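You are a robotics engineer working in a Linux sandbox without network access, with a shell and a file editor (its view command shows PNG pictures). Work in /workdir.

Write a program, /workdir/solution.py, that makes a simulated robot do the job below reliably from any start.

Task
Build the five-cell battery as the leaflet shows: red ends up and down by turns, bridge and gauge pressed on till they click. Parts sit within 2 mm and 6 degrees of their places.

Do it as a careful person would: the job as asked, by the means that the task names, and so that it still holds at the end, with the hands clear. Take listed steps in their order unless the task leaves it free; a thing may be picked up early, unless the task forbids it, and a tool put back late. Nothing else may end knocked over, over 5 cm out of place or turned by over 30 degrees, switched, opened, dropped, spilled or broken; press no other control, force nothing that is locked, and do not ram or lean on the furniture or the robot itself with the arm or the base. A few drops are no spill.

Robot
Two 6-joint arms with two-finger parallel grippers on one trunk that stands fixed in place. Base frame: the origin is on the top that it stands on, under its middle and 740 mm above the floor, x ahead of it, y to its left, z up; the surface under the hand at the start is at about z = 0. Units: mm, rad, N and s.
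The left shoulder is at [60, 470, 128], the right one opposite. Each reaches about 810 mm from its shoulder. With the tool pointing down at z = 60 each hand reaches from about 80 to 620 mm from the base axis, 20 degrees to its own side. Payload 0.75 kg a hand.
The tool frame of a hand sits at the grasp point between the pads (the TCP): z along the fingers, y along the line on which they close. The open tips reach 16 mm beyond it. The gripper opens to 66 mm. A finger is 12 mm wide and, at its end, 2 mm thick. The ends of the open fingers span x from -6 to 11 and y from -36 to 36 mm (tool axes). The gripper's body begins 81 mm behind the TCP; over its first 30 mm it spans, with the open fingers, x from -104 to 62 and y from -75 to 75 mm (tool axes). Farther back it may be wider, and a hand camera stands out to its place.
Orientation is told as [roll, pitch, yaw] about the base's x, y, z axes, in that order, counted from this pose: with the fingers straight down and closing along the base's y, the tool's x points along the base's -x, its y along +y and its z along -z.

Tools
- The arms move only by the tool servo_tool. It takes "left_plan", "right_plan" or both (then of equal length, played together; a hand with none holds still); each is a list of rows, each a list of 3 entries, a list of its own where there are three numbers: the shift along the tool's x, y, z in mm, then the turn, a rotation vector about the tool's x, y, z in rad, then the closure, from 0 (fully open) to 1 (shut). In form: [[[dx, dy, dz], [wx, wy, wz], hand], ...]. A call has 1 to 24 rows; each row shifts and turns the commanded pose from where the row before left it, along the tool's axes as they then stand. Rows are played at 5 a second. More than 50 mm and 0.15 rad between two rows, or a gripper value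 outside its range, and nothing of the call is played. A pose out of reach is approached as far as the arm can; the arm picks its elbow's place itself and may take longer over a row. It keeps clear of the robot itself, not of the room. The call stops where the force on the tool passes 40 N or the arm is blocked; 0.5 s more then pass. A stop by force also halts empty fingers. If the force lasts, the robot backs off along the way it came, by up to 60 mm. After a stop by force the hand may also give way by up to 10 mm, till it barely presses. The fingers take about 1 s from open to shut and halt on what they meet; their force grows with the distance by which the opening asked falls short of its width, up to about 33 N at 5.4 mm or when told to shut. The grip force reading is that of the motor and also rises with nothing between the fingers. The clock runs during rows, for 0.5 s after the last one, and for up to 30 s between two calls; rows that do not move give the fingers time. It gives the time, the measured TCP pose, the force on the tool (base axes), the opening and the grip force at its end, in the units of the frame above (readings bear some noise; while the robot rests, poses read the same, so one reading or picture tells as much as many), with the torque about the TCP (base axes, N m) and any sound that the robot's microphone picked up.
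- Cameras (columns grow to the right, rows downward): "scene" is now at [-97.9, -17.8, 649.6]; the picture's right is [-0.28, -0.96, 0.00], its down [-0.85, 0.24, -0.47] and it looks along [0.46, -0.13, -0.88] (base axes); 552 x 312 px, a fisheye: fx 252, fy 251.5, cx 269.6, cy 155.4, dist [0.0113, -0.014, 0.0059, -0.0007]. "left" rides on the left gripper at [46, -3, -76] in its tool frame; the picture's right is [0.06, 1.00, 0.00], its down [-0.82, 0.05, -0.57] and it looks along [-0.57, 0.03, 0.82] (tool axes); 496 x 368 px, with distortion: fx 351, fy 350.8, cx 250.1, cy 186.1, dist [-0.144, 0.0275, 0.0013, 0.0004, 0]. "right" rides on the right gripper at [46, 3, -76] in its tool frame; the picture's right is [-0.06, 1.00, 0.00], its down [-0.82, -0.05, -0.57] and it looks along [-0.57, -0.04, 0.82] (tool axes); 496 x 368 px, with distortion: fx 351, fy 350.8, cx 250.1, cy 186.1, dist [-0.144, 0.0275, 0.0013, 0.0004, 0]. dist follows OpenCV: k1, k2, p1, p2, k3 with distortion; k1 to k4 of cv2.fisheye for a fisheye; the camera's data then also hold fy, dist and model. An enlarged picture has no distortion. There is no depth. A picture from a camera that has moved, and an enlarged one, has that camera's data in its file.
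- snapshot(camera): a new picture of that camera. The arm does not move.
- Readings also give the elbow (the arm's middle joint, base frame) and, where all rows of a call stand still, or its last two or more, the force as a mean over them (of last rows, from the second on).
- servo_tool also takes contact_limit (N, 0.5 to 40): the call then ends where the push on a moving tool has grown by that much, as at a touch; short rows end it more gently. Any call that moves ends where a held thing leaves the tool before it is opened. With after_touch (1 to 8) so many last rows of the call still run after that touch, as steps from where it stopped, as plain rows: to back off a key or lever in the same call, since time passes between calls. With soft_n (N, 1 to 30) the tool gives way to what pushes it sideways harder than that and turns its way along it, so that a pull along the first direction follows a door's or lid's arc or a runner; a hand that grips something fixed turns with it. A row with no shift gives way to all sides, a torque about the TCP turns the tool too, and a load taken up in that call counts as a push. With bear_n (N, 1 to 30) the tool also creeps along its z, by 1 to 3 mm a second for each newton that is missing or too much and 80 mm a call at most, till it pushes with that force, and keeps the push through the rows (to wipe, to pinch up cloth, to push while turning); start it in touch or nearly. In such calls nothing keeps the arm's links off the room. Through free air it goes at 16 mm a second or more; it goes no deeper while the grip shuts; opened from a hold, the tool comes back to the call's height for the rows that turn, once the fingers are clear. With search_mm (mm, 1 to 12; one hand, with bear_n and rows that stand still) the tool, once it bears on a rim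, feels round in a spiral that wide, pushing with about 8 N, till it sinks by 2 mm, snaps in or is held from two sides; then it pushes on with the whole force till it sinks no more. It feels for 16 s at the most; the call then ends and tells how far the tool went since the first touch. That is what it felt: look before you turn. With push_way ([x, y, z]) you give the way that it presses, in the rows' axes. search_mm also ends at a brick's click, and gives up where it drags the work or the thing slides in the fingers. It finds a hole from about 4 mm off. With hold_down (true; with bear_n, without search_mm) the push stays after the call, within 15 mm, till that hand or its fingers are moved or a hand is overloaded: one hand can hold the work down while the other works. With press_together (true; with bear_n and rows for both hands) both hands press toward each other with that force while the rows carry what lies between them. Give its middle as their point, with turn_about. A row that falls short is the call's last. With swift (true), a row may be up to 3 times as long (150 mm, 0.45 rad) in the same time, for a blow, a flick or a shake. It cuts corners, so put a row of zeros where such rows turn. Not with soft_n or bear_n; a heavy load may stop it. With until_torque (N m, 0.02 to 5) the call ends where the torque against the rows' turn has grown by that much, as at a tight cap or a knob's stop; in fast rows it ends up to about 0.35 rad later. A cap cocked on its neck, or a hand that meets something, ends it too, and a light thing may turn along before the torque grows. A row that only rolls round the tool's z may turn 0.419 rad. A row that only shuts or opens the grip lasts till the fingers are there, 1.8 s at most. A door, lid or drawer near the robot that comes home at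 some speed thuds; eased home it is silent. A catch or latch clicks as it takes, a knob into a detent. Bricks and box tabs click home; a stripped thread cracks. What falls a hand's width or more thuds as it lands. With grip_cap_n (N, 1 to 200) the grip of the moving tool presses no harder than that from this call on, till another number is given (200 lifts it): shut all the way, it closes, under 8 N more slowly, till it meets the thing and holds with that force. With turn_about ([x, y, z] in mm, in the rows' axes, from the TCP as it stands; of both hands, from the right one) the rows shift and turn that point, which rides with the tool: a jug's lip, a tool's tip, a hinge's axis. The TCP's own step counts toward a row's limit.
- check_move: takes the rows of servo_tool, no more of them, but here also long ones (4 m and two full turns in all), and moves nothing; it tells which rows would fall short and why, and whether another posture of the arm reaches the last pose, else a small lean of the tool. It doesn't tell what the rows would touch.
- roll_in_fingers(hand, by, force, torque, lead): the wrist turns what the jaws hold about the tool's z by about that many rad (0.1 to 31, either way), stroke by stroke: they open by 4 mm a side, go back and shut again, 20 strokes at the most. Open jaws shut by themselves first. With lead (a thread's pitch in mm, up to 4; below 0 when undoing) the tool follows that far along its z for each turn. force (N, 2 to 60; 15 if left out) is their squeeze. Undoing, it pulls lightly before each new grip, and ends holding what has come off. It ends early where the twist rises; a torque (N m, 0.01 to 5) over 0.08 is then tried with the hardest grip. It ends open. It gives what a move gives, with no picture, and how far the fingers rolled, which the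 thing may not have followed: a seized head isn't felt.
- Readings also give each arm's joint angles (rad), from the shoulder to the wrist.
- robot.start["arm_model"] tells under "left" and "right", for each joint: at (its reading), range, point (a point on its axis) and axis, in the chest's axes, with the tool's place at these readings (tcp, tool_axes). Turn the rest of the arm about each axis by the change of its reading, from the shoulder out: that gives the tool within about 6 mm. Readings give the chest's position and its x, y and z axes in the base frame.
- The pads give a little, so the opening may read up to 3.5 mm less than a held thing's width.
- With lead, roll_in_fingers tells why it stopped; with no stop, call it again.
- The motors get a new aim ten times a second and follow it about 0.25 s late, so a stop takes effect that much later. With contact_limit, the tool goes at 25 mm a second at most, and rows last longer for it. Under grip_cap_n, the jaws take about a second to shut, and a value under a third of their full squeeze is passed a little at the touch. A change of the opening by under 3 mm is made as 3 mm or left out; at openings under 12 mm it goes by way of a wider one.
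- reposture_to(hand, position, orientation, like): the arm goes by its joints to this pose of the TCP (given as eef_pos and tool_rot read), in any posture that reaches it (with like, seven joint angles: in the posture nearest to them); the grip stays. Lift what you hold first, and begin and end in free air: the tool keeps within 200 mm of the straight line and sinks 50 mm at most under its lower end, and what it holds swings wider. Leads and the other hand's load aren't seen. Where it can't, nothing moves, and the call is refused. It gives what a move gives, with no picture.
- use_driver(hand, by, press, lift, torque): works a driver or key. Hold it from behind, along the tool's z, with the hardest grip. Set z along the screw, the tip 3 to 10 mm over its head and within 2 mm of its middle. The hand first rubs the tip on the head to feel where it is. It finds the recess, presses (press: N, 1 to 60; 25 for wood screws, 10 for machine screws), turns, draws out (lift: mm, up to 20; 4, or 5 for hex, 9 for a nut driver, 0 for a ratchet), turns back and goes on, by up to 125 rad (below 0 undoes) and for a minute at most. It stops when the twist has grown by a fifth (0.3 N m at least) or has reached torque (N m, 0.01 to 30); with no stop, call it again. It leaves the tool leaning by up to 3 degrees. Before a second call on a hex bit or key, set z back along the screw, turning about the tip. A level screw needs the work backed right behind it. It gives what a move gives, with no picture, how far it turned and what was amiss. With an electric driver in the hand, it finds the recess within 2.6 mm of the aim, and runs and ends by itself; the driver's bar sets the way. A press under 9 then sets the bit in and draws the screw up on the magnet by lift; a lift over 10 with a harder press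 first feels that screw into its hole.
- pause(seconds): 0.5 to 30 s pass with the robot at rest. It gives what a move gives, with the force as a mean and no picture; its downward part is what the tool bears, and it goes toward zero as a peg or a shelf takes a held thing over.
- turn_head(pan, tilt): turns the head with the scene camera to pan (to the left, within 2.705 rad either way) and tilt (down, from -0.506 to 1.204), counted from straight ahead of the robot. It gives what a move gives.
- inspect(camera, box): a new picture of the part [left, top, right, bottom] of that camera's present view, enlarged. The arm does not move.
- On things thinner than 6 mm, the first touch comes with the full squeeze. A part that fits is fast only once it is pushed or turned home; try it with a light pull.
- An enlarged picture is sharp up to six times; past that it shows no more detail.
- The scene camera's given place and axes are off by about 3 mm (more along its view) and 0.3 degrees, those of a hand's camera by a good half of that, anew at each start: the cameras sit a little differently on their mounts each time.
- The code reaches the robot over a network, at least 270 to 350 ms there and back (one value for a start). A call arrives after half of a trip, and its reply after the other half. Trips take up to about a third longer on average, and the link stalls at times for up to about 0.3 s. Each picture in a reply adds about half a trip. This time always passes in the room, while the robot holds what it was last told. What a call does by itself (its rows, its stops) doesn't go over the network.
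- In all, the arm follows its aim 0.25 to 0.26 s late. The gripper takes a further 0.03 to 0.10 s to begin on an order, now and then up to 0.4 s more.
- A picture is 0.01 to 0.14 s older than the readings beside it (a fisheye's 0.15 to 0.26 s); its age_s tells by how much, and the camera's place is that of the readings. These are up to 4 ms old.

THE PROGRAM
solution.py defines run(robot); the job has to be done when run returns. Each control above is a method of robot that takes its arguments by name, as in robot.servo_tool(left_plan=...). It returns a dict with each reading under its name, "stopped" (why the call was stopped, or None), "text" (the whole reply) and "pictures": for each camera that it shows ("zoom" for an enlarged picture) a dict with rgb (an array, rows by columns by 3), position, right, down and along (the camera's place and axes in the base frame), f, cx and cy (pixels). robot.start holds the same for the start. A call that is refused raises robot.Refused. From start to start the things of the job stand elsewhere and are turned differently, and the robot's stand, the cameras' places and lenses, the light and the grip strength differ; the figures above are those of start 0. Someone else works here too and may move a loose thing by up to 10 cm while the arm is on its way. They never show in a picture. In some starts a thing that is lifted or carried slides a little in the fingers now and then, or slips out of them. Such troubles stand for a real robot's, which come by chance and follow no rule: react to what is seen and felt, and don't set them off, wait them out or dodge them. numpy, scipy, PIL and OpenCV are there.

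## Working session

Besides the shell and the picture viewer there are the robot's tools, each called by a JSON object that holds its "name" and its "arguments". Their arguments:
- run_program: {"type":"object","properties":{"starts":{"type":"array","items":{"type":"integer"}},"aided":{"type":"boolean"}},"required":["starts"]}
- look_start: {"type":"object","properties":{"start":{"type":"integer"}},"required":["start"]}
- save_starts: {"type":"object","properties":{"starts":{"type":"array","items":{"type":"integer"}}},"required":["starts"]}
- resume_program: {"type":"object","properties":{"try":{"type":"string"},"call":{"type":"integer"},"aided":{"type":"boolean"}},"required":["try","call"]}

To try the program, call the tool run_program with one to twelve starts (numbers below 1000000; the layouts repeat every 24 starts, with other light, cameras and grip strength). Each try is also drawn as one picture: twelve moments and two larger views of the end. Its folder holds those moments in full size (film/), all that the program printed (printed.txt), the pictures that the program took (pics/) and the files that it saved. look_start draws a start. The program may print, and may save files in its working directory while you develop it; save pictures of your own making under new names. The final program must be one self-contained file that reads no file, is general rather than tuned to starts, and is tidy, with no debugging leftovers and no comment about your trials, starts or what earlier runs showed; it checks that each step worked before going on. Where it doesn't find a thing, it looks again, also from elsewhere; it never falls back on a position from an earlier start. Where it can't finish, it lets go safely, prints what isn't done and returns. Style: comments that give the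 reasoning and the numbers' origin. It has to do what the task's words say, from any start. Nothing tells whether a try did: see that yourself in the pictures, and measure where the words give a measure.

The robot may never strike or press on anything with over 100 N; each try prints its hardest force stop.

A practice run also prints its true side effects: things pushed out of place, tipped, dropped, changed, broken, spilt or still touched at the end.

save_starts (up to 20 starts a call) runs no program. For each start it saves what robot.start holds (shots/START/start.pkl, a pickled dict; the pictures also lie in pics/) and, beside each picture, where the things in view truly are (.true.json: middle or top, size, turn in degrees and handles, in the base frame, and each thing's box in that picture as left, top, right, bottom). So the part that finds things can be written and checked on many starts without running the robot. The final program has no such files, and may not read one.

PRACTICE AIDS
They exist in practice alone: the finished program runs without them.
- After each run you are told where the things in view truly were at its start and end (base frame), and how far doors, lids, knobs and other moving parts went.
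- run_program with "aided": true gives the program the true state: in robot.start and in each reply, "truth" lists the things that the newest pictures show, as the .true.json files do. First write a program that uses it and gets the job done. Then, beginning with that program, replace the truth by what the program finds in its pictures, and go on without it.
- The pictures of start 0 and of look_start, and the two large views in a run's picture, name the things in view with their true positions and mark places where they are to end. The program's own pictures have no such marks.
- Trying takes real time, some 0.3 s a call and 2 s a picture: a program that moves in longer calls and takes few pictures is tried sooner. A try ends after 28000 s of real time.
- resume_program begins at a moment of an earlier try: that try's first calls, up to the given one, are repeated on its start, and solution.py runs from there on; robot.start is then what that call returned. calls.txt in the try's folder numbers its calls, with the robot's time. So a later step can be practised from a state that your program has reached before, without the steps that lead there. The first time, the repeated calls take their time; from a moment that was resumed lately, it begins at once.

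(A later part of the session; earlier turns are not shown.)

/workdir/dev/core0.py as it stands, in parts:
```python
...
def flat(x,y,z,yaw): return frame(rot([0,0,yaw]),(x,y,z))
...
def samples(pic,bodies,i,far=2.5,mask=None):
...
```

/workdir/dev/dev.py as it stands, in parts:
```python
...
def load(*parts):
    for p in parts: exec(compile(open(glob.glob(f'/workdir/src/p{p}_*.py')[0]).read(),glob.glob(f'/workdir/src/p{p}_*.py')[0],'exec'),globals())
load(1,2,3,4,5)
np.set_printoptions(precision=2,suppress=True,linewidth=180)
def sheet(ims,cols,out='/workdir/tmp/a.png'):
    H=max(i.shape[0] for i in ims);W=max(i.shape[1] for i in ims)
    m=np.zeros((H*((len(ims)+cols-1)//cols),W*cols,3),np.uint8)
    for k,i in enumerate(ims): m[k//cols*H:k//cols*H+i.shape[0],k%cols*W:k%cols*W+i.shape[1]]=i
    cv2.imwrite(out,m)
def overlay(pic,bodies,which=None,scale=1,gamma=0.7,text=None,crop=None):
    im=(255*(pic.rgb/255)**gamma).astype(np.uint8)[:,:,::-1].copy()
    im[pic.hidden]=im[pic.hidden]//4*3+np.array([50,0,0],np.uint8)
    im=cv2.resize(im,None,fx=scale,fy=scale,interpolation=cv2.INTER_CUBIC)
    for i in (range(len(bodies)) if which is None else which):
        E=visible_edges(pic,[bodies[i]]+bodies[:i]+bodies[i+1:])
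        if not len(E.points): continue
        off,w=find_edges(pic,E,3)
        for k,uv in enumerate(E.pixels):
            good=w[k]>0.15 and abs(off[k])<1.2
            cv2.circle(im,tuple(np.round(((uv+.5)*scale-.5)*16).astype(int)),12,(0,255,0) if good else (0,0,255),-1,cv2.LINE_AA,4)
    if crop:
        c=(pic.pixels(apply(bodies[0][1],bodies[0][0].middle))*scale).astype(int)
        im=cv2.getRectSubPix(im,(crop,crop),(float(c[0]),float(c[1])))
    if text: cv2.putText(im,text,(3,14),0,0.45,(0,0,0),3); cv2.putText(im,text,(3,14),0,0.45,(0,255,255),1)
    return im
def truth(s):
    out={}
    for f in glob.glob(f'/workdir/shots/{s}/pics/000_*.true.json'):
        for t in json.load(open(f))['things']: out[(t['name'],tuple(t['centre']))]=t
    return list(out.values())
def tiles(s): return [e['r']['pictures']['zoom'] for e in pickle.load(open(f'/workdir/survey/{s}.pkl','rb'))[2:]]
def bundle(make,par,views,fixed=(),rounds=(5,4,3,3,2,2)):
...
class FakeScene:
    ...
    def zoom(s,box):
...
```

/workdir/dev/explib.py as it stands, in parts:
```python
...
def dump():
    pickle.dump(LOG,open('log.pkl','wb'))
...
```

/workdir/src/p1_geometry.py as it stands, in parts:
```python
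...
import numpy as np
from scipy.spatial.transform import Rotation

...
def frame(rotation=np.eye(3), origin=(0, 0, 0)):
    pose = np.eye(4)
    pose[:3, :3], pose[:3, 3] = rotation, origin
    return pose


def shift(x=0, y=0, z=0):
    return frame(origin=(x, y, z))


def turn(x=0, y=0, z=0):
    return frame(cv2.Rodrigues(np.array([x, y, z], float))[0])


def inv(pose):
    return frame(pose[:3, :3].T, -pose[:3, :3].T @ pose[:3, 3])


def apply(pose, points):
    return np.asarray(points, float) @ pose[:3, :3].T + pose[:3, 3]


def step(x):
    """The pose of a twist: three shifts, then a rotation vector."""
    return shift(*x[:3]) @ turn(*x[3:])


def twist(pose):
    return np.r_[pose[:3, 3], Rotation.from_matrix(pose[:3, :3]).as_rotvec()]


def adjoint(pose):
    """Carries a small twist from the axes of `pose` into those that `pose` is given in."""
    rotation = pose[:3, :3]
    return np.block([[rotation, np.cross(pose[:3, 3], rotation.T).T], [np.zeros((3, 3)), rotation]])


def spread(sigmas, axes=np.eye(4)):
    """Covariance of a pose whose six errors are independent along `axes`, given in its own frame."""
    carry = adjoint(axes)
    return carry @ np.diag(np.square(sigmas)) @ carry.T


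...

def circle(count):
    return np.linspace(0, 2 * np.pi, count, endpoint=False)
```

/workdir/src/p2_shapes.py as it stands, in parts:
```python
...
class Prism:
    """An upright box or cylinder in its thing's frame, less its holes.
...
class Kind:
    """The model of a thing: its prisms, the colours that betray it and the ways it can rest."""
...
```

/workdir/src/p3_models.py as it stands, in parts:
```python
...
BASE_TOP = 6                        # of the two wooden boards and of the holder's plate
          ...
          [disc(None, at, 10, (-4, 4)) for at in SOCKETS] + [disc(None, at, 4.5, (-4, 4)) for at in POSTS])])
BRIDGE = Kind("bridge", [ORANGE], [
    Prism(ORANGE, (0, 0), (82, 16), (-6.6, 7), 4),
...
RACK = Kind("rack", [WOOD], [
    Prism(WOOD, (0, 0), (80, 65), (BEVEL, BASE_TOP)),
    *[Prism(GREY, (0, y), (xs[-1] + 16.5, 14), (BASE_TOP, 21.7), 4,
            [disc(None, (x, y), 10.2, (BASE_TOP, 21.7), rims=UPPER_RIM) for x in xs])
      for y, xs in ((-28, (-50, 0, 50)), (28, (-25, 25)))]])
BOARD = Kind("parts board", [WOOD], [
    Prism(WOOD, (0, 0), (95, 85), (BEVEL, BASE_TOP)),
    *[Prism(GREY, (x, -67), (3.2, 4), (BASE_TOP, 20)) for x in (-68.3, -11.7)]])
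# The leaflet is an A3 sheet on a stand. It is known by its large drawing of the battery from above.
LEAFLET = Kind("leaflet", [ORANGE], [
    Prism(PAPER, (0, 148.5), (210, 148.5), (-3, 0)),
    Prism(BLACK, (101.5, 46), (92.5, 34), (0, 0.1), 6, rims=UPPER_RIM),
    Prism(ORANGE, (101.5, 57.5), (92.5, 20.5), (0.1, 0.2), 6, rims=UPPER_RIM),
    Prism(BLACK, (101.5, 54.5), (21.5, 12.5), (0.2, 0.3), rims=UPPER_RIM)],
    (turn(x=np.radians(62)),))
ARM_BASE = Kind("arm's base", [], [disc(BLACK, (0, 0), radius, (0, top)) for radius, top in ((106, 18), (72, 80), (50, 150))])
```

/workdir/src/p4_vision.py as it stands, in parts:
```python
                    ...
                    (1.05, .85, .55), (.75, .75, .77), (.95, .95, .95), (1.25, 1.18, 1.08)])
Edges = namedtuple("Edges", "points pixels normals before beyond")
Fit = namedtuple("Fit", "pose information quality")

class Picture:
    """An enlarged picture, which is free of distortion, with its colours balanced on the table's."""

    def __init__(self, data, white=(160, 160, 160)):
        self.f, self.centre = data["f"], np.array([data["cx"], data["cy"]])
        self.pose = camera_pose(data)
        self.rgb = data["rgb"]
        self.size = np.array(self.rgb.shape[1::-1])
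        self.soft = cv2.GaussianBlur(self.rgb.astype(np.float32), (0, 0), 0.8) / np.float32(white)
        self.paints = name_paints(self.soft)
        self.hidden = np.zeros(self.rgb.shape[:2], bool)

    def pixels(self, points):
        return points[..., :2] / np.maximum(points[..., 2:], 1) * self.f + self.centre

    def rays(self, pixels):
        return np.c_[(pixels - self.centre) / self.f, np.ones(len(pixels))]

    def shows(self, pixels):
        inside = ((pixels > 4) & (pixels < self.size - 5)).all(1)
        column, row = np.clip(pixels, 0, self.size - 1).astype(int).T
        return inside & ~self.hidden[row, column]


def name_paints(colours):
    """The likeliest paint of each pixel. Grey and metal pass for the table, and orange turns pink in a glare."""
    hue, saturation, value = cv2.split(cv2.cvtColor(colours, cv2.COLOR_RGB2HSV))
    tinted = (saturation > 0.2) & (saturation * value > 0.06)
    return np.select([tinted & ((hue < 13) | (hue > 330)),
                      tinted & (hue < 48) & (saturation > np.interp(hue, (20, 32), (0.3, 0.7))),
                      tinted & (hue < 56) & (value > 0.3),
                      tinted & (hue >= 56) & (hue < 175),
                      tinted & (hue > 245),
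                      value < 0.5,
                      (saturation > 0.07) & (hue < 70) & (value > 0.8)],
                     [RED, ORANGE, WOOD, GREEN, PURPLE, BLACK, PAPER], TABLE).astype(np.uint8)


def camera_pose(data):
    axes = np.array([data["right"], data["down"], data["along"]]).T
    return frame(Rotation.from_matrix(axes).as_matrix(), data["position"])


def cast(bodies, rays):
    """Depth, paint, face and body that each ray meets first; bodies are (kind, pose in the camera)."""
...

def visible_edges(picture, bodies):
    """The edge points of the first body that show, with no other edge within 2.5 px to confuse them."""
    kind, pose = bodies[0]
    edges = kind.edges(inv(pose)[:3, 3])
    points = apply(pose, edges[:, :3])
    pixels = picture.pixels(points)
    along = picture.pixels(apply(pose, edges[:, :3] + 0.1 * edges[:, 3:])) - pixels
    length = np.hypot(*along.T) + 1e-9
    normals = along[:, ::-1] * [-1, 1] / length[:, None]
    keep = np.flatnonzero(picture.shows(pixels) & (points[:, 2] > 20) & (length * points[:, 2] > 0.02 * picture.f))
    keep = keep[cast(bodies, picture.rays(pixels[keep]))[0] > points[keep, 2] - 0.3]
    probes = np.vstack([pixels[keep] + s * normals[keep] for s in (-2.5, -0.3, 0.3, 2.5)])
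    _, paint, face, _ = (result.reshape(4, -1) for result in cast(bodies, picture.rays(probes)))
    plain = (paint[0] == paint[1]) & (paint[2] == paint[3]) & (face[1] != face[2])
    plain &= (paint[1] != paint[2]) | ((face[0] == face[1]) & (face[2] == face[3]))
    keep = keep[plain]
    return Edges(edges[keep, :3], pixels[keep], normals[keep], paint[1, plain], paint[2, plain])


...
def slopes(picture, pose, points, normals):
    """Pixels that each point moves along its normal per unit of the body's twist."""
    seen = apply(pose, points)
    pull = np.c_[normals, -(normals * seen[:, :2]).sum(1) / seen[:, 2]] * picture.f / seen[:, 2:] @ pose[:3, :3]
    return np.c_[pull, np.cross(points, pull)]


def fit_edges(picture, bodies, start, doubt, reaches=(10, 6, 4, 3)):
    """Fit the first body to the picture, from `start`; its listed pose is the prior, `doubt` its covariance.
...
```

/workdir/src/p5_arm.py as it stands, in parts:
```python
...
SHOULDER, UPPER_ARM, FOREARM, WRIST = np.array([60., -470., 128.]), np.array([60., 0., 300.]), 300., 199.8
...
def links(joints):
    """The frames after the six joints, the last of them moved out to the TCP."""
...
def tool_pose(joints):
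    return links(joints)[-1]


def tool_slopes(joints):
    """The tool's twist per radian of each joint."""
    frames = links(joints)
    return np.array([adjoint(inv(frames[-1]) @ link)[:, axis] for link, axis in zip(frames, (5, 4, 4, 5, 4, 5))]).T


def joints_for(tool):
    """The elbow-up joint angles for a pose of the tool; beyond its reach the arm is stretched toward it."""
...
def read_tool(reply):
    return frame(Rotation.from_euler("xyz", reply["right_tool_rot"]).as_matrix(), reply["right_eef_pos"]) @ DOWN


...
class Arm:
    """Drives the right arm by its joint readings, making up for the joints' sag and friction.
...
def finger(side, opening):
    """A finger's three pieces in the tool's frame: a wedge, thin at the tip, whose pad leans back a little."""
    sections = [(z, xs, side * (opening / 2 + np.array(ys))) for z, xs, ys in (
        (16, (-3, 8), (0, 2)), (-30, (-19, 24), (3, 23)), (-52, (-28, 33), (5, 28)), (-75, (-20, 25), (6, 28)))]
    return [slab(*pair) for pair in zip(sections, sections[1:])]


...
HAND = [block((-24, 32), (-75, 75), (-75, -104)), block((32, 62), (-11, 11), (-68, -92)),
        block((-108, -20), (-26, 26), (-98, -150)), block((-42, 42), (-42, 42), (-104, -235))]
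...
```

```bash
cd /workdir; python - <<'E'
s=open('src/p4_vision.py').read()
old=s[s.index('class Picture:'):s.index('    def pixels(self')]
new='''class Picture:
    """An enlarged picture, which is free of distortion, with its colours balanced on the table's.

    Its paints are named on a grid of samples, `pitch` pixels apart.
    """

    def __init__(self, data, white, pitch=4):
        self.f, self.centre = data["f"], np.array([data["cx"], data["cy"]])
        self.pose, self.rgb, self.pitch = camera_pose(data), data["rgb"], pitch
        self.size = np.array(self.rgb.shape[1::-1])
        self.soft = cv2.GaussianBlur(self.rgb.astype(np.float32), (0, 0), 0.8) / np.float32(white)
        self.paints = name_paints(self.soft[::pitch, ::pitch].copy())
        self.samples = np.indices(self.paints.shape)[::-1].reshape(2, -1).T * pitch
        self.hidden = np.zeros(self.paints.shape, np.uint8)

    def hide(self, corners):
        """Mark what lies behind a convex piece of the robot."""
        if (corners[:, 2] > 5).sum() > 2:
            outline = cv2.convexHull(np.int32(self.pixels(corners[corners[:, 2] > 5]) / self.pitch * 16))
            cv2.fillConvexPoly(self.hidden, outline, 1, shift=4)

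'''
s=s.replace(old,new)
s=s.replace('''        column, row = np.clip(pixels, 0, self.size - 1).astype(int).T
        return inside & ~self.hidden[row, column]''','''        column, row = np.clip(pixels / self.pitch + 0.5, 0, np.array(self.hidden.shape[::-1]) - 1).astype(int).T
        return inside & (self.hidden[row, column] == 0)''')
s=s.replace('''Grey and metal pass for the table, and orange turns pink in a glare."""''','''Orange turns pink in a glare."""''')
s=s.replace('''                      value < 0.5,
                      (saturation > 0.07) & (hue < 70) & (value > 0.8)],
                     [RED, ORANGE, WOOD, GREEN, PURPLE, BLACK, PAPER], TABLE).astype(np.uint8)''','''                      value < 0.5],
                     [RED, ORANGE, WOOD, GREEN, PURPLE, BLACK], TABLE)''')
s=s.replace('''Edges = namedtuple''','''SEEN_AS = np.array([TABLE, BLACK, ORANGE, PURPLE, RED, GREEN, WOOD, TABLE, TABLE, TABLE])
Edges = namedtuple''')
s=s.replace('''def visible_edges(''','''def sketch(picture, bodies):
    """The paint that each sample should show, and the number of the body there."""
    _, paint, _, body = cast(bodies, picture.rays(picture.samples))
    return SEEN_AS[paint].reshape(picture.paints.shape), body.reshape(picture.paints.shape)


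def grown(mask, by):
    return cv2.dilate(np.uint8(mask), np.ones((2 * by + 1,) * 2)) > 0


def unexplained(picture, bodies):
    """The samples that show neither the robot nor the paint of one of these bodies."""
    paint, body = sketch(picture, bodies)
    free = picture.hidden == 0
    for colour in range(BLACK, GREY):
        free &= ~(grown(paint == colour, 1) & (picture.paints == colour))
    for n, (kind, _) in enumerate(bodies):
        if kind is LEAFLET:         # its many small drawings are not in the model
            free &= body != n
    return free


def misses(picture, kind):
    """How much each sample speaks against the body's being there; a foreign paint may just lie on top of it."""
    return np.where(np.isin(picture.paints, [TABLE, WOOD, *kind.colours]), 1, 0.25)


def agreement(picture, bodies):
    """The share of the first body that shows its own paints, less what spills over its outline; and its area."""
    kind = bodies[0][0]
    paint, body = sketch(picture, bodies)
    own, right, shown = (body == 0) & (paint != TABLE), picture.paints == paint, picture.hidden == 0
    spill = grown(own, 2) & ~grown(own, 1) & shown & ~right & np.isin(picture.paints, kind.colours)
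    area = np.where(right, 1, misses(picture, kind))[own & shown].sum()
    return ((own & shown & right).sum() - spill.sum()) / max(area, 1), area


def slide(picture, free, kind, pose, doubt):
    """Move a body across the picture, as far as `doubt` allows, to where its paints match best; with the score."""
    paint = sketch(picture, [(kind, pose)])[0]
    own = paint != TABLE
    if not own.any():
        return 0, pose
    layers = [(grown(own, 2) & ~own, -0.5 * np.isin(picture.paints, kind.colours))]
    layers += [(paint == colour, np.where(picture.paints == colour, 1, -misses(picture, kind))) for colour in set(paint[own])]
    score = sum(fftconvolve(np.float32(votes * free), np.float32(mask[::-1, ::-1])) for mask, votes in layers)
    moves = (np.indices(score.shape).reshape(2, -1).T - own.shape + 1)[:, ::-1] * picture.pitch
    ray = picture.rays(picture.samples[own.ravel()].mean(0)[None])
    middle = apply(inv(pose), ray * apply(pose, kind.middle)[2])
    jacobian = slopes(picture, pose, middle[[0, 0]], np.eye(2))
    firmness = np.linalg.inv(jacobian @ doubt @ jacobian.T)
    best = np.argmax(score.ravel() - 1e6 * ((moves @ firmness * moves).sum(1) > 16))      # within four sigmas
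    return score.flat[best], pose @ step(doubt @ jacobian.T @ firmness @ moves[best])


def visible_edges(''')
open('src/p4_vision.py','w').write(s)
s=open('src/p1_geometry.py').read()
s=s.replace('from scipy.spatial.transform','from scipy.signal import fftconvolve\nfrom scipy.spatial.transform')
open('src/p1_geometry.py','w').write(s)
E
cat > src/p6_filter.py <<'E'
# ---------------------------------------------------------------- what is known, and how well

class Node:
    """A frame that hangs on another one, or on the bench. Its error is a twist in its own axes."""

    def __init__(self, number, kind=None):
        self.slot, self.kind = slice(6 * number, 6 * number + 6), kind
        self.parent = self.local = None             # no local pose: not found yet, or lost

    @property
    def pose(self):
        return self.parent.pose @ self.local if self.parent else self.local

    def jacobian(self, size):
        rows = adjoint(inv(self.local)) @ self.parent.jacobian(size) if self.parent else np.zeros((6, size))
        rows[:, self.slot] += np.eye(6)
        return rows

    def correct(self, error):
        if self.local is not None:
            self.local = self.local @ step(error)


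class Tool(Node):
    """The true tool frame. Its errors are the six angles by which the joints differ from their readings."""

    def __init__(self, number, arm):
        super().__init__(number)
        self.arm, self.offsets = arm, np.zeros(6)

    @property
    def joints(self):
        return self.arm.joints + self.offsets

    @property
    def pose(self):
        return tool_pose(self.joints)

    def jacobian(self, size):
        rows = np.zeros((6, size))
        rows[:, self.slot] = tool_slopes(self.joints)
        return rows

    def correct(self, error):
        self.offsets = self.offsets + error


class Belief:
    """One Kalman filter over the tool, the two cameras and all things."""

    def __init__(self, arm, kinds):
        self.tool, self.hand, self.head = Tool(0, arm), Node(1), Node(2)
        self.things = [Node(number, kind) for number, kind in enumerate(kinds, 3)]
        self.size = 6 * (3 + len(kinds))
        self.doubt = np.zeros((self.size, self.size))

    def put(self, node, parent, local, doubt):
        """Forget all about a node, and hang it up anew."""
        node.parent, node.local = parent, local
        self.doubt[node.slot], self.doubt[:, node.slot] = 0, 0
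        self.loosen(node, doubt)

    def loosen(self, node, doubt):
        self.doubt[node.slot, node.slot] += doubt

    def between(self, viewer, node):
        """The node's pose in the viewer's frame (None is the bench's), and how all errors bear on that."""
        if viewer is None:
            return node.pose, node.jacobian(self.size)
        pose = inv(viewer.pose) @ node.pose
        return pose, node.jacobian(self.size) - adjoint(inv(pose)) @ viewer.jacobian(self.size)

    def hand_over(self, node, parent):
        """From now on the node moves with this parent."""
        change = np.eye(self.size)
        node.local, change[node.slot] = self.between(parent, node)
        node.parent, self.doubt = parent, change @ self.doubt @ change.T

    def observe(self, jacobian, surprise, noise):
        gain = self.doubt @ jacobian.T @ np.linalg.inv(jacobian @ self.doubt @ jacobian.T + noise)
        keep = np.eye(self.size) - gain @ jacobian
        self.doubt = keep @ self.doubt @ keep.T + gain @ noise @ gain.T
        for node in (self.tool, self.hand, self.head, *self.things):
            node.correct((gain @ surprise)[node.slot])

    def absorb(self, jacobian, doubt, moved, information, floor):
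        """Take in an edge fit that has `moved` a pose from its prior, whose covariance was `doubt`."""
        strengths, ways = np.linalg.eigh(information)
        root = (ways * np.sqrt(np.maximum(strengths, 1e-9))).T
        alone = moved + np.linalg.solve(root.T @ root, np.linalg.solve(doubt, moved))     # without the prior's pull
        self.observe(root @ jacobian, root @ alone, np.eye(6) + root @ floor @ root.T)


E
cat > src/p7_sight.py <<'E'
# ---------------------------------------------------------------- looking

HEAD = -0.5, 1.0                    # pan and tilt that put the whole work area in the middle of the fisheye
AREA = (70, 520), (-630, 170)       # x and y between which the job's things are looked for
WALL = -650
KINDS = [LEAFLET, BOARD, RACK, HOLDER, BRIDGE, SPACER, CARD, GAUGE] + [CELL] * 5      # in the order of the search
LEVEL = (LEAFLET, BOARD, RACK, HOLDER)          # these stand flat on the table


def grid(xs, ys, gap, z=0):
    return np.array([(x, y, z) for x in np.arange(xs[0], xs[1] + 1, gap) for y in np.arange(ys[0], ys[1] + 1, gap)])


def in_area(point):
    return all(low < value < high for value, (low, high) in zip(point, AREA))


def resting(kind, rest, x, y, yaw, floor):
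    """The pose of a thing that rests on a level floor with its middle over x, y."""
    pose = turn(z=yaw) @ rest
    middle, lowest = apply(pose, kind.middle), apply(pose, kind.corners)[:, 2].min()
    return shift(x - middle[0], y - middle[1], 0 if kind in LEVEL else floor - lowest) @ pose


class Sight(Belief):
    """Finds the things with the head's camera, and keeps track of them with both cameras."""

    def __init__(self, robot, arm):
        super().__init__(arm, KINDS)
        self.robot, self.arm = robot, arm
        self.holder, self.bridge, self.spacer, self.card, self.gauge, *self.cells = self.things[3:]
        robot.turn_head(pan=HEAD[0], tilt=HEAD[1])
        self.lens = {self.head: robot.snapshot(camera="scene")["pictures"]["scene"], self.hand: robot.start["pictures"]["right"]}
        self.mount = inv(read_tool(robot.start)) @ camera_pose(self.lens[self.hand])
        # The errors are those that the robot's description names.
        self.loosen(self.tool, np.eye(6) * 0.025 ** 2)
        self.put(self.hand, self.tool, self.mount, spread([1.5] * 3 + [0.004] * 3))
        self.put(self.head, None, camera_pose(self.lens[self.head]), spread([3, 3, 5] + [0.005] * 3))
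        self.white, self.last_joints = {}, arm.joints

    def known(self, *left_out):
        return [thing for thing in self.things if thing.local is not None and thing not in left_out]

    def bodies(self, camera, things):
        view = inv(camera.pose)
        return [(thing.kind, view @ thing.pose) for thing in things]

    def photograph(self, camera, points, pitch=4):
        """An enlarged picture round these points, with the robot marked in it; None if they are out of view."""
        lens, seen = self.lens[camera], apply(inv(camera.pose), points)
        size = np.array(lens["rgb"].shape[1::-1])
        aside = np.hypot(*seen[:, :2].T) + 1e-9
        angle = np.arctan2(aside, seen[:, 2])
        # Only a box is wanted, so both lenses are taken simply: the hand's lies between a pinhole and a fisheye.
        radius = angle if camera is self.head else (angle + np.tan(np.minimum(angle, 1.2))) / 2
        pixels = [lens["cx"], lens["cy"]] + seen[:, :2] * (lens["f"] * radius / aside)[:, None]
        pixels = pixels[((pixels > 0) & (pixels < size)).all(1)]
        if len(pixels) < 3:
            return None
        margin = 8 if camera is self.head else 30
        half = np.maximum(np.ptp(pixels, axis=0) / 2 + margin, size.max() / 12 if camera is self.head else size / 5)
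        middle = (pixels.min(0) + pixels.max(0)) / 2
        box = np.r_[np.maximum(middle - half, 0), np.minimum(middle + half, size)]
        data = self.robot.inspect(camera="scene" if camera is self.head else "right", box=box.astype(int).tolist())["pictures"]["zoom"]
        if camera is self.hand:     # the arm may have crept on since its last reading
            self.arm.joints = joints_for(camera_pose(data) @ inv(self.mount))
        # The joints' errors change a little with the posture: by some mrad for a radian.
        self.loosen(self.tool, np.eye(6) * (2e-3 ** 2 * np.linalg.norm(self.arm.joints - self.last_joints)))
        self.last_joints = self.arm.joints
        picture = Picture(data, self.white.get(camera, 128), pitch)
        self.hide_robot(picture, camera)
        if camera not in self.white:
            self.white[camera] = self.table_colour(picture, camera)
            hidden, picture = picture.hidden, Picture(data, self.white[camera], pitch)
            picture.hidden = hidden
        return picture

    def table_colour(self, picture, camera):
        """Most of the work area is bare table, so the median of what shows of it is the table's colour."""
        pixels = picture.pixels(apply(inv(camera.pose), grid((100, 400), (-330, 150), 8)))
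        column, row = pixels[picture.shows(pixels)].astype(int).T
        return np.median(picture.rgb[row, column], axis=0)

    def hide_robot(self, picture, camera):
        view, tool = inv(camera.pose), self.tool.pose
        pieces = [apply(tool, piece) for side in (1, -1) for piece in finger(side, self.arm.opening)]
        margin = 1.5
        if camera is self.head:
            _, upper, fore, rolled, _, _ = links(self.tool.joints)
            limbs = [upper[:3, 3], apply(upper, (0, 0, UPPER_ARM[2])), fore[:3, 3], rolled[:3, 3]]
            pieces += [apply(tool, piece) for piece in HAND]
            pieces += [np.vstack([ends[0] + 42 * BALL, ends[1] + 42 * BALL]) for ends in zip(limbs, limbs[1:])]
            pieces += [SHOULDER * (1, 1, 0) + Kind("", [], [prism]).skin for prism in ARM_BASE.prisms]
            # Until the hand's camera has seen the bench, the arm's place is known only roughly.
            margin = 3 + 400 * np.sqrt(np.diag(self.doubt)[self.tool.slot].max())
        for piece in pieces:
            picture.hide(apply(view, (piece[:, None] + margin * BALL).reshape(-1, 3)))

    def measure(self, picture, camera, thing):
        """Fit a thing to a picture. True if it is about where it should be, False if not, None if it hardly shows."""
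        prior, jacobian = self.between(camera, thing)
        bodies = self.bodies(camera, [thing] + self.known(thing))
        if agreement(picture, bodies)[1] < 60:
            return None
        # No fit is better than the model: 0.15 mm across the line of sight, 0.4 % along it, and 3 mrad.
        middle = apply(prior, thing.kind.middle)
        floor = spread([0.15, 0.15, 0.004 * middle[2]] + [3e-3] * 3, inv(prior) @ frame(origin=middle))
        doubt = jacobian @ self.doubt @ jacobian.T + floor
        fit, merit = self.best_fit(picture, bodies, doubt, [prior])
        if merit < 0.8:
            free, start = unexplained(picture, bodies[1:]), prior
            for _ in range(2):
                start = slide(picture, free, thing.kind, start, doubt)[1]
            fit, merit = max((fit, merit), self.best_fit(picture, bodies, doubt, [start]), key=lambda pair: pair[1])
        if fit is None:
            return None
        moved = twist(inv(prior) @ fit.pose)
        if merit < 0.55 or moved @ np.linalg.solve(doubt, moved) > 50:
            return False
        self.absorb(jacobian, doubt, moved, fit.information, floor)
        return True

    @staticmethod
    def best_fit(picture, bodies, doubt, starts):
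        """The best edge fit from these starts, and its merit: 1 where all edges and all paints agree."""
        best = None, 0
        for start in starts:
            fit = fit_edges(picture, bodies, start, doubt)
            if fit is not None:
                merit = (fit.quality + agreement(picture, [(bodies[0][0], fit.pose)] + bodies[1:])[0]) / 2
                best = max(best, (fit, merit), key=lambda pair: pair[1])
        return best

    def find(self, thing, overview):
        """Look for a thing at every patch of its colours that nothing known explains, the largest first."""
        kind, eye = thing.kind, self.head.pose
        free = unexplained(overview, self.bodies(self.head, self.known()))
        count, _, stats, middles = cv2.connectedComponentsWithStats(np.uint8(free & np.isin(overview.paints, kind.colours)))
        finds = []
        for patch in sorted(range(1, count), key=lambda n: -stats[n, cv2.CC_STAT_AREA])[:8]:
            ray = overview.rays(middles[[patch]] * overview.pitch)[0] @ eye[:3, :3].T
            spot = eye[:3, 3] + ray * (20 - eye[2, 3]) / ray[2]
            if stats[patch, cv2.CC_STAT_AREA] < kind.radius ** 2 / 200 or not (in_area(spot) or kind is LEAFLET):
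                continue
            finds += self.search(thing, self.photograph(self.head, spot + (kind.radius + 15) * BALL), spot)
            if finds and max(find[0] for find in finds) > 0.8:
                break
        if finds:
            _, picture, pose, doubt = max(finds, key=lambda find: find[0])
            self.put(thing, None, pose, doubt)
            if not self.measure(picture, self.head, thing):
                thing.local = None

    def search(self, thing, picture, spot):
        """Try every way of resting and every yaw near a spot; gives the best find, or none."""
        kind, view = thing.kind, inv(self.head.pose)
        others = self.bodies(self.head, self.known())
        free = unexplained(picture, others)
        lift, lean = (0.2, 1e-3) if kind in LEVEL else (4, 0.15)

        def doubt_of(pose, across):
            return spread([across, across, lift, lean, lean, 0.2], inv(pose) @ frame(origin=apply(pose, kind.middle)))

        tries = [resting(kind, rest, *spot[:2], yaw, BASE_TOP / 2) for rest in kind.rests for yaw in circle(24)]
        tries = [slide(picture, free, kind, view @ pose, doubt_of(pose, kind.radius)) for pose in tries]
        finds = []
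        for _, start in sorted(tries, key=lambda pair: -pair[0])[:6]:
            doubt = doubt_of(inv(view) @ start, 10)
            start = slide(picture, free, kind, start, doubt)[1]
            fit, merit = self.best_fit(picture, [(kind, start)] + others, doubt, [start])
            if merit > 0.55:
                share, area = agreement(picture, [(kind, fit.pose)] + others)
                finds.append((share * area * merit, merit, inv(view) @ fit.pose))
        if not finds:
            return []
        _, merit, pose = max(finds, key=lambda find: find[0])
        return [(merit, picture, pose, doubt_of(pose, 3))]

    def survey(self):
        """Look the whole bench over: drop what is no longer in its place, and search for all that is missing."""
        overview = self.photograph(self.head, grid(*AREA, 50), pitch=2)
        for thing in self.things:
            if thing.local is None:
                self.find(thing, overview)


E
python - <<'E'
s=open('/workdir/src/p1_geometry.py').read()
s=s.replace('''def circle(count):
    return np.linspace(0, 2 * np.pi, count, endpoint=False)
''','''def circle(count):
    return np.linspace(0, 2 * np.pi, count, endpoint=False)


BALL = np.array([way / np.linalg.norm(way) for way in np.array(list(product((-1, 0, 1), repeat=3))) if way.any()])
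''')
open('/workdir/src/p1_geometry.py','w').write(s)
s=open('/workdir/dev/dev.py').read()
s=s.replace('load(1,2,3,4,5)','load(*[int(f.split("/p")[-1][0]) for f in sorted(glob.glob("/workdir/src/p*.py"))])')
s=s.replace("im[pic.hidden]=im[pic.hidden]//4*3+np.array([50,0,0],np.uint8)","hid=cv2.warpAffine(pic.hidden,np.array([[pic.pitch,0,0],[0,pic.pitch,0.]]),im.shape[1::-1],flags=cv2.INTER_NEAREST)>0; im[hid]=im[hid]//4*3+np.array([50,0,0],np.uint8)")
s+='''
class FakeRobot:
    def __init__(s,n):
        s.scene=FakeScene(n); s.start=pickle.load(open(f'/workdir/shots/{n}/start.pkl','rb')); s.n=0
    def turn_head(s,**k): pass
    def snapshot(s,camera): return {'pictures':{'scene':s.scene.full}}
    def inspect(s,camera,box): s.n+=1; return {'pictures':{'zoom':s.scene.zoom(box)}}
NAMES={'holder':'cell holder','card':'green protection card','cell':'purple lithium cell','spacer':'orange cell spacer','bridge':'orange contact bridge','gauge':'charge gauge module','parts board':'pack parts board','leaflet':'battery leaflet'}
def against(things,tr):
    out=[]
    for t in things:
        if t.local is None: out.append(f'{t.kind.name}:MISSING'); continue
        c=apply(t.pose,t.kind.middle); cand=[a for a in tr if a['name']==NAMES.get(t.kind.name)]
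        if not cand or t.kind is LEAFLET: 
            if cand: out.append(f"leaf({t.pose[0,3]-cand[0]['centre'][0]:.0f},{t.pose[1,3]-cand[0]['centre'][1]:.0f})")
            continue
        a=min(cand,key=lambda a:np.linalg.norm(np.array(a['centre'])-c)); d=c-a['centre']
        tilt=np.degrees(np.arccos(np.clip(t.pose[2,2],-1,1))); yaw=np.degrees(np.arctan2(t.pose[1,0],t.pose[0,0]))
        per=360 if t.kind in (HOLDER,CARD,BRIDGE,BOARD) else 180
        dy=(yaw-a['yaw']+per/2)%per-per/2 if not (t.kind is CELL and abs(a['tilt']-90)>45) else 0
        out.append(f"{t.kind.name[:4]}({d[0]:.0f},{d[1]:.0f},{d[2]:.0f} y{dy:.0f} t{tilt-a['tilt']:.0f})")
    return ' '.join(out)
'''
open('/workdir/dev/dev.py','w').write(s)
E
cd dev; cat > surv.py <<'E'
from dev import *
ims=[]
for s in map(int,sys.argv[1:]):
    r=FakeRobot(s); t0=time.time(); S=Sight(r,Arm(r)); S.survey()
    print(s,f'{time.time()-t0:.0f}s n={r.n}',against(S.things,truth(s)),flush=True)
    pickle.dump([(t.local) for t in S.things]+[S.head.local,S.doubt],open(f'/workdir/tmp/surv{s}.pkl','wb'))
    pic=S.photograph(S.head,grid((130,430),(-520,100),30))
    ims.append(overlay(pic,S.bodies(S.head,S.known()),text=str(s)))
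sheet(ims,2)
E
python surv.py 2 9 22 0
```

```text
2 12s n=19 part(-3,6,0 y-0 t0) hold(-3,6,-0 y-0 t0) brid(-12,11,0 y-179 t159) spac(-0,4,-5 y-0 t0) card(-2,6,-2 y0 t0) gaug(-5,8,4 y-3 t11) cell(-0,6,-4 y0 t-1) cell(1,6,-4 y-1 t-1) cell(2,7,-4 y0 t-3) cell(1,6,-3 y0 t-2) cell(-4,5,3 y3 t2)
9 9s n=14 leaf(-94,9) part(-6,-6,0 y180 t0) hold(-4,-6,-0 y0 t0) brid(-9,-4,-4 y180 t179) spac(-3,-7,-4 y-1 t1) card(-5,-6,-2 y0 t-0) gaug(-6,-5,0 y0 t88) cell(-2,-6,-3 y0 t1) cell(-1,-6,-3 y0 t1) cell(-2,-6,-2 y0 t1) cell(-1,-6,-3 y0 t-1) cell(-1,-6,-3 y0 t-1)
22 10s n=16 leaflet:MISSING part(4,5,0 y180 t0) hold(3,5,-0 y-0 t0) brid(5,4,-11 y180 t178) spac(17,-17,-2 y-0 t1) card:MISSING gaug(229,196,-5 y-2 t79) cell(4,4,-3 y7 t0) cell(4,4,-4 y0 t1) cell(3,5,-2 y0 t1) cell(4,4,-4 y0 t-1) cell(4,4,-4 y0 t-1)
0 12s n=18 leaflet:MISSING part(0,-3,0 y-180 t0) hold(-0,-3,-0 y0 t0) brid(1,-3,-10 y-1 t179) spac(2,-5,-3 y-0 t0) card(2,-4,-3 y0 t-0) gaug(261,226,-3 y88 t66) cell(1,-3,-4 y0 t1) cell(1,-3,-3 y0 t1) cell(-0,-2,-0 y-1 t0) cell(1,-3,-3 y0 t-1) cell(2,-3,-3 y0 t-1)
```

View /workdir/tmp/a.png

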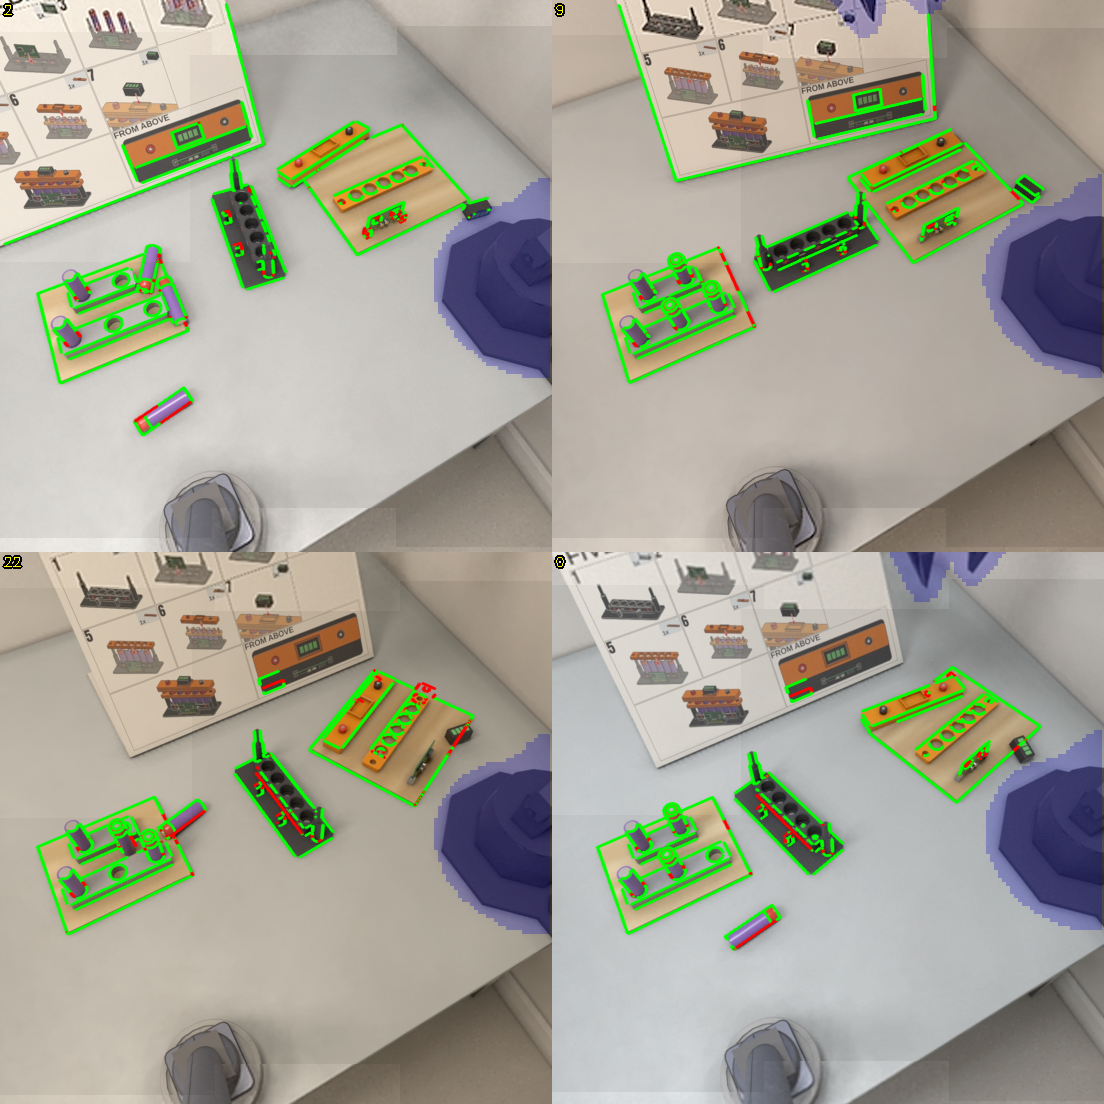

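```bash
cd /workdir/dev; cat >> dev.py <<'E'
COL=np.array([(200,200,200),(0,0,0),(0,128,255),(200,60,140),(0,0,255),(0,200,0),(120,190,220)],np.uint8)
def classes(pic):
    im=COL[pic.paints]; im[pic.hidden>0]=(255,200,120)
    return cv2.resize(im,None,fx=pic.pitch,fy=pic.pitch,interpolation=cv2.INTER_NEAREST)[:pic.size[1],:pic.size[0]]
E
cat > t1.py <<'E'
from dev import *
ims=[]
for s,P,rad in ((22,(500,-330,40),270),(22,(290,-433,10),100),(9,(360,-400,10),100),(9,(220,-510,10),35)):
    r=FakeRobot(s); S=Sight(r,Arm(r)); S.photograph(S.head,grid(*AREA,50),2)
    pic=S.photograph(S.head,np.array(P)+rad*BALL)
    ims+=[pic.rgb[:,:,::-1],classes(pic)]
sheet([cv2.resize(i,None,fx=.7,fy=.7,interpolation=cv2.INTER_AREA) for i in ims],4)
E
python t1.py
```

```text
(no output)
```

View /workdir/tmp/a.png

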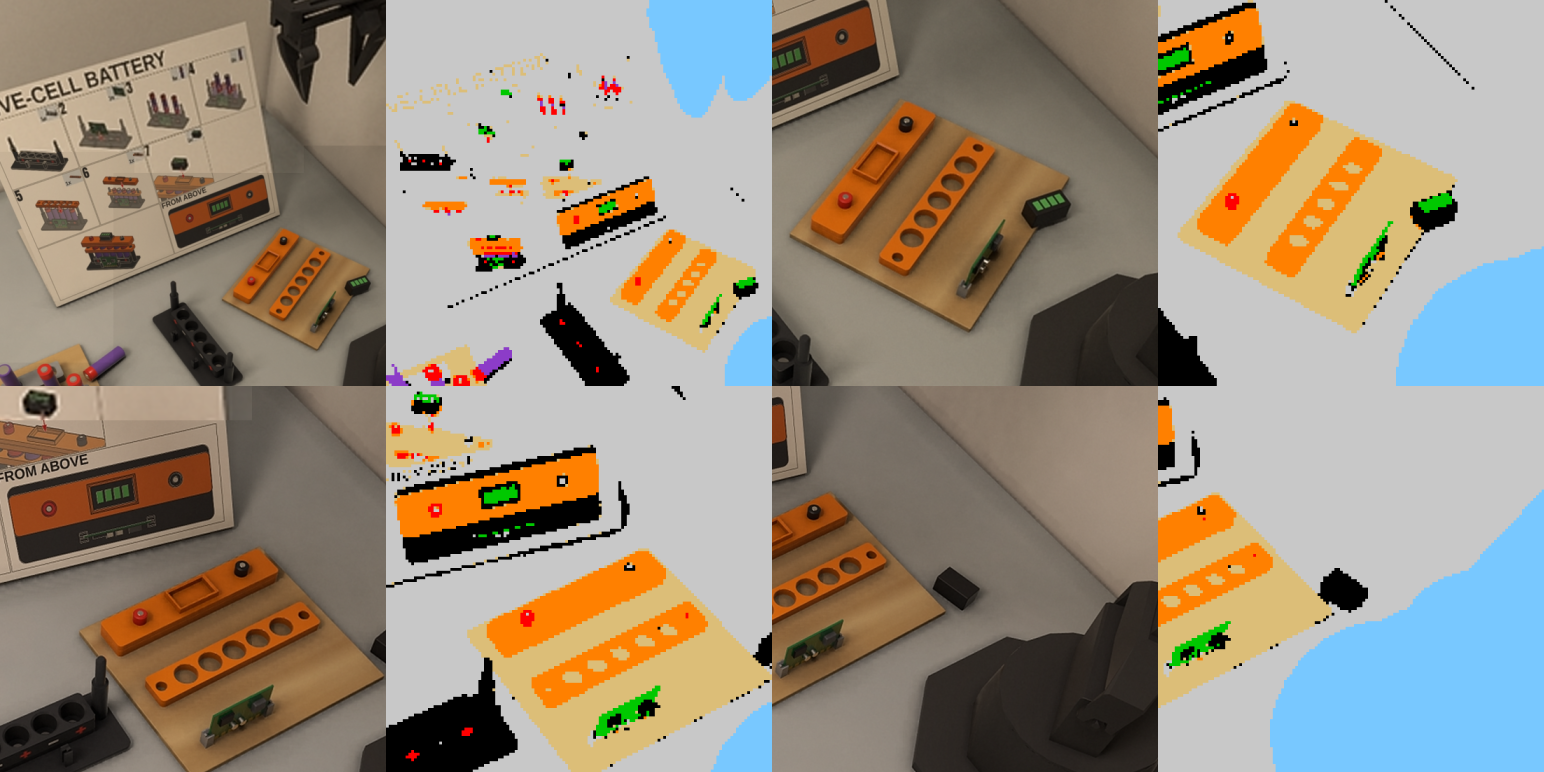

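```bash
cd /workdir; python - <<'E'
s=open('src/p4_vision.py').read()
old=s[s.index('def agreement('):s.index('def slide(')]
new='''def agreement(picture, bodies):
    """How well the first body's colours match the picture (0 to 1), and on how many samples that rests.

    Each colour counts by the root of its area, so that a small one, like a red end, has its say.
    """
    kind = bodies[0][0]
    paint, body = sketch(picture, bodies)
    shown, counts = picture.hidden == 0, []
    near = grown((body == 0) & (paint != TABLE), 3) & shown
    for colour in kind.colours:
        due, seen = (body == 0) & (paint == colour) & shown, picture.paints == colour
        lacking = misses(picture, kind)[due & ~grown(seen, 1)].sum()
        counts.append(((due & seen).sum(), lacking + (near & seen & ~grown(paint == colour, 1)).sum()))
    hits, total = np.array(counts)[:, 0], np.sum(counts, 1) + 1
    return (hits / np.sqrt(total)).sum() / np.sqrt(total).sum(), total.sum()


'''
s=s.replace(old,new)
s=s.replace('''    layers += [(paint == colour, np.where(picture.paints == colour, 1, -misses(picture, kind))) for colour in set(paint[own])]
''','''    layers += [(paint == colour, np.where(picture.paints == colour, 1, -misses(picture, kind))) for colour in kind.colours]
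''')
open('src/p4_vision.py','w').write(s)
s=open('src/p3_models.py').read()
s=s.replace('Kind("bridge", [ORANGE]','Kind("bridge", [ORANGE, RED]').replace('Kind("leaflet", [ORANGE]','Kind("leaflet", [ORANGE, BLACK]')
s=s.replace('Prism(ORANGE, (101.5, 57.5), (92.5, 20.5), (0.1, 0.2), 6,','Prism(ORANGE, (101.5, 55), (92.5, 18), (0.1, 0.2), 4,').replace('(101.5, 54.5), (21.5, 12.5)','(101.5, 55), (20, 11)')
open('src/p3_models.py','w').write(s)
s=open('src/p7_sight.py').read()
old=s[s.index('        tries = [resting('):s.index('        if not finds:')]
new='''        def placed(pose, across):
            return slide(picture, free, kind, pose, doubt_of(inv(view) @ pose, across))

        peaks, finds = [], []
        for rest in kind.rests:
            tries = [placed(view @ resting(kind, rest, *spot[:2], yaw, BASE_TOP / 2), kind.radius) for yaw in circle(24)]
            peaks += [this for k, this in enumerate(tries) if this[0] >= max(tries[k - 1][0], tries[k - 23][0])]
        for _, start in sorted(peaks, key=lambda pair: -pair[0])[:8]:
            pivot = view @ frame(origin=apply(inv(view) @ start, kind.middle))
            tries = [placed(pivot @ turn(z=yaw) @ inv(pivot) @ start, kind.radius / 4) for yaw in np.linspace(-0.14, 0.14, 5)]
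            start = max(tries, key=lambda pair: pair[0])[1]
            fit, merit = self.best_fit(picture, [(kind, start)] + others, doubt_of(inv(view) @ start, 10), [start])
            if merit > 0.55:
                finds.append((merit, inv(view) @ fit.pose))
'''
s=s.replace(old,new)
s=s.replace('''        _, merit, pose = max(finds, key=lambda find: find[0])''','''        merit, pose = max(finds, key=lambda find: find[0])''')
s=s.replace("np.uint8(free & np.isin(overview.paints, kind.colours))","np.uint8(free & (overview.paints == kind.colours[0]))")
s=s.replace('''            if not self.measure(picture, self.head, thing):
                thing.local = None
''','''            if not self.measure(picture, self.head, thing):
                thing.local = None
            elif kind not in LEVEL:
                self.settle(thing)

    def floor_under(self, points):
        """The height of the table, or of a board, under each point."""
        floor = np.zeros(len(points))
        for board in self.known():
            if board.kind in (BOARD, RACK):
                own = apply(inv(board.pose), points)[:, :2]
                floor[(abs(own) < board.kind.prisms[0].half - 1).all(1)] = BASE_TOP
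        return floor

    def settle(self, thing):
        """A loose thing touches what it lies on, which tells its distance better than its size does."""
        points, up = apply(thing.pose, thing.kind.skin), thing.pose[2, :3]
        gap = (points[:, 2] - self.floor_under(points)).min()
        self.observe(np.r_[up, np.cross(thing.kind.middle, up)][None] @ thing.jacobian(self.size), [-gap], np.eye(1))
''')
s=s.replace('''            pieces += [SHOULDER * (1, 1, 0) + Kind("", [], [prism]).skin for prism in ARM_BASE.prisms]
''','''            for prism in ARM_BASE.prisms:
                picture.hide(apply(view, SHOULDER * (1, 1, 0) + Kind("", [], [prism]).skin))
''')
open('src/p7_sight.py','w').write(s)
E
cd dev; python surv.py 2 9 22 0
```

```text
2 10s n=14 part(-2,5,0 y-0 t0) hold(-2,5,-0 y-0 t0) brid(-2,6,-0 y0 t0) spac(-1,5,-1 y-0 t1) card(-3,6,0 y0 t-0) gaug(-3,6,1 y1 t0) cell(-2,6,0 y1 t-1) cell(-1,5,1 y0 t0) cell(-1,6,-0 y-0 t-1) cell(1,6,-1 y0 t-2) cell(-0,5,-1 y0 t-1)
9 12s n=14 leaf(-92,8) part(-4,-7,0 y-180 t0) hold(-2,-7,-0 y0 t0) brid(-4,-7,-1 y-0 t1) spac(-4,-6,0 y-0 t1) card(-0,-6,1 y180 t3) gaug(-5,-6,0 y1 t88) cell(1,-6,-1 y0 t-3) cell(-1,-6,-1 y0 t-2) cell(-1,-6,-1 y0 t1) cell(-2,-7,-1 y0 t1) cell(-1,-6,-1 y0 t1)
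22 17s n=18 leaflet:MISSING part(6,4,0 y-0 t0) hold(5,3,-0 y-0 t0) brid(7,3,-1 y-0 t1) spac(18,-18,-1 y-0 t1) card:MISSING gaug(7,3,-0 y0 t2) cell(5,3,-1 y7 t0) cell(4,3,-1 y0 t-1) cell(4,3,-1 y0 t1) cell(5,3,-1 y0 t-2) cell(4,4,-1 y0 t1)
0 13s n=15 leaflet:MISSING part(2,-3,0 y0 t0) hold(1,-3,-0 y0 t0) brid(2,-4,-1 y-0 t0) spac(2,-4,-1 y-0 t0) card:MISSING gaug(260,226,-1 y88 t65) cell(1,-3,0 y-1 t0) cell(2,-4,-1 y0 t-1) cell(2,-4,-1 y0 t1) cell(2,-3,-1 y0 t-2) cell(2,-3,-1 y0 t1)
```

```bash
cd /workdir/dev; cat > dbg.py <<'E'
from dev import *
import dev
s=int(sys.argv[1]); name=sys.argv[2]; ims=[]
orig=Sight.best_fit
def bf(picture,bodies,doubt,starts):
    fit,m=orig(picture,bodies,doubt,starts)
    if bodies[0][0].name==name and len(ims)<12:
        if fit is None: ims.append(overlay(picture,bodies,[0],text='none'))
        else:
            b=[(bodies[0][0],fit.pose)]+bodies[1:]
            ims.append(overlay(picture,b,[0],text=f'm{m:.2f} q{fit.quality:.2f} a{agreement(picture,b)[0]:.2f} n{agreement(picture,b)[1]:.0f}'))
    return fit,m
Sight.best_fit=staticmethod(bf)
r=FakeRobot(s); S=Sight(r,Arm(r)); S.survey()
print(len(ims))
sheet([cv2.resize(i,None,fx=.7,fy=.7,interpolation=cv2.INTER_AREA) for i in ims[:int(sys.argv[3])]],4,sys.argv[4])
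E
python dbg.py 22 leaflet 4 ../tmp/a.png; python dbg.py 22 spacer 4 ../tmp/b.png;  python dbg.py 0 card 4 ../tmp/c.png; python -c "
import cv2,numpy as np
cv2.imwrite('../tmp/a.png',np.vstack([cv2.imread(f'../tmp/{c}.png') for c in 'abc']))"
```

```text
0
5
8Traceback (most recent call last):
  File "/workdir/dev/dbg.py", line 16, in <module>
    sheet([cv2.resize(i,None,fx=.7,fy=.7,interpolation=cv2.INTER_AREA) for i in ims[:int(sys.argv[3])]],4,sys.argv[4])
    ~~~~~^^^^^^^^^^^^^^^^^^^^^^^^^^^^^^^^^^^^^^^^^^^^^^^^^^^^^^^^^^^^^^^^^^^^^^^^^^^^^^^^^^^^^^^^^^^^^^^^^^^^^^^^^^^^^
  File "/workdir/dev/dev.py", line 7, in sheet
    H=max(i.shape[0] for i in ims);W=max(i.shape[1] for i in ims)
ValueError: max() iterable argument is empty
Traceback (most recent call last):
  File "<string>", line 3, in <module>
    cv2.imwrite('../tmp/a.png',np.vstack([cv2.imread(f'../tmp/{c}.png') for c in 'abc']))
                               ~~~~~~~~~^^^^^^^^^^^^^^^^^^^^^^^^^^^^^^^^^^^^^^^^^^^^^^^^
ValueError: all the input array dimensions except for the concatenation axis must match exactly, but along dimension 1, the array at index 0 has size 1104 and the array at index 1 has size 1544
```

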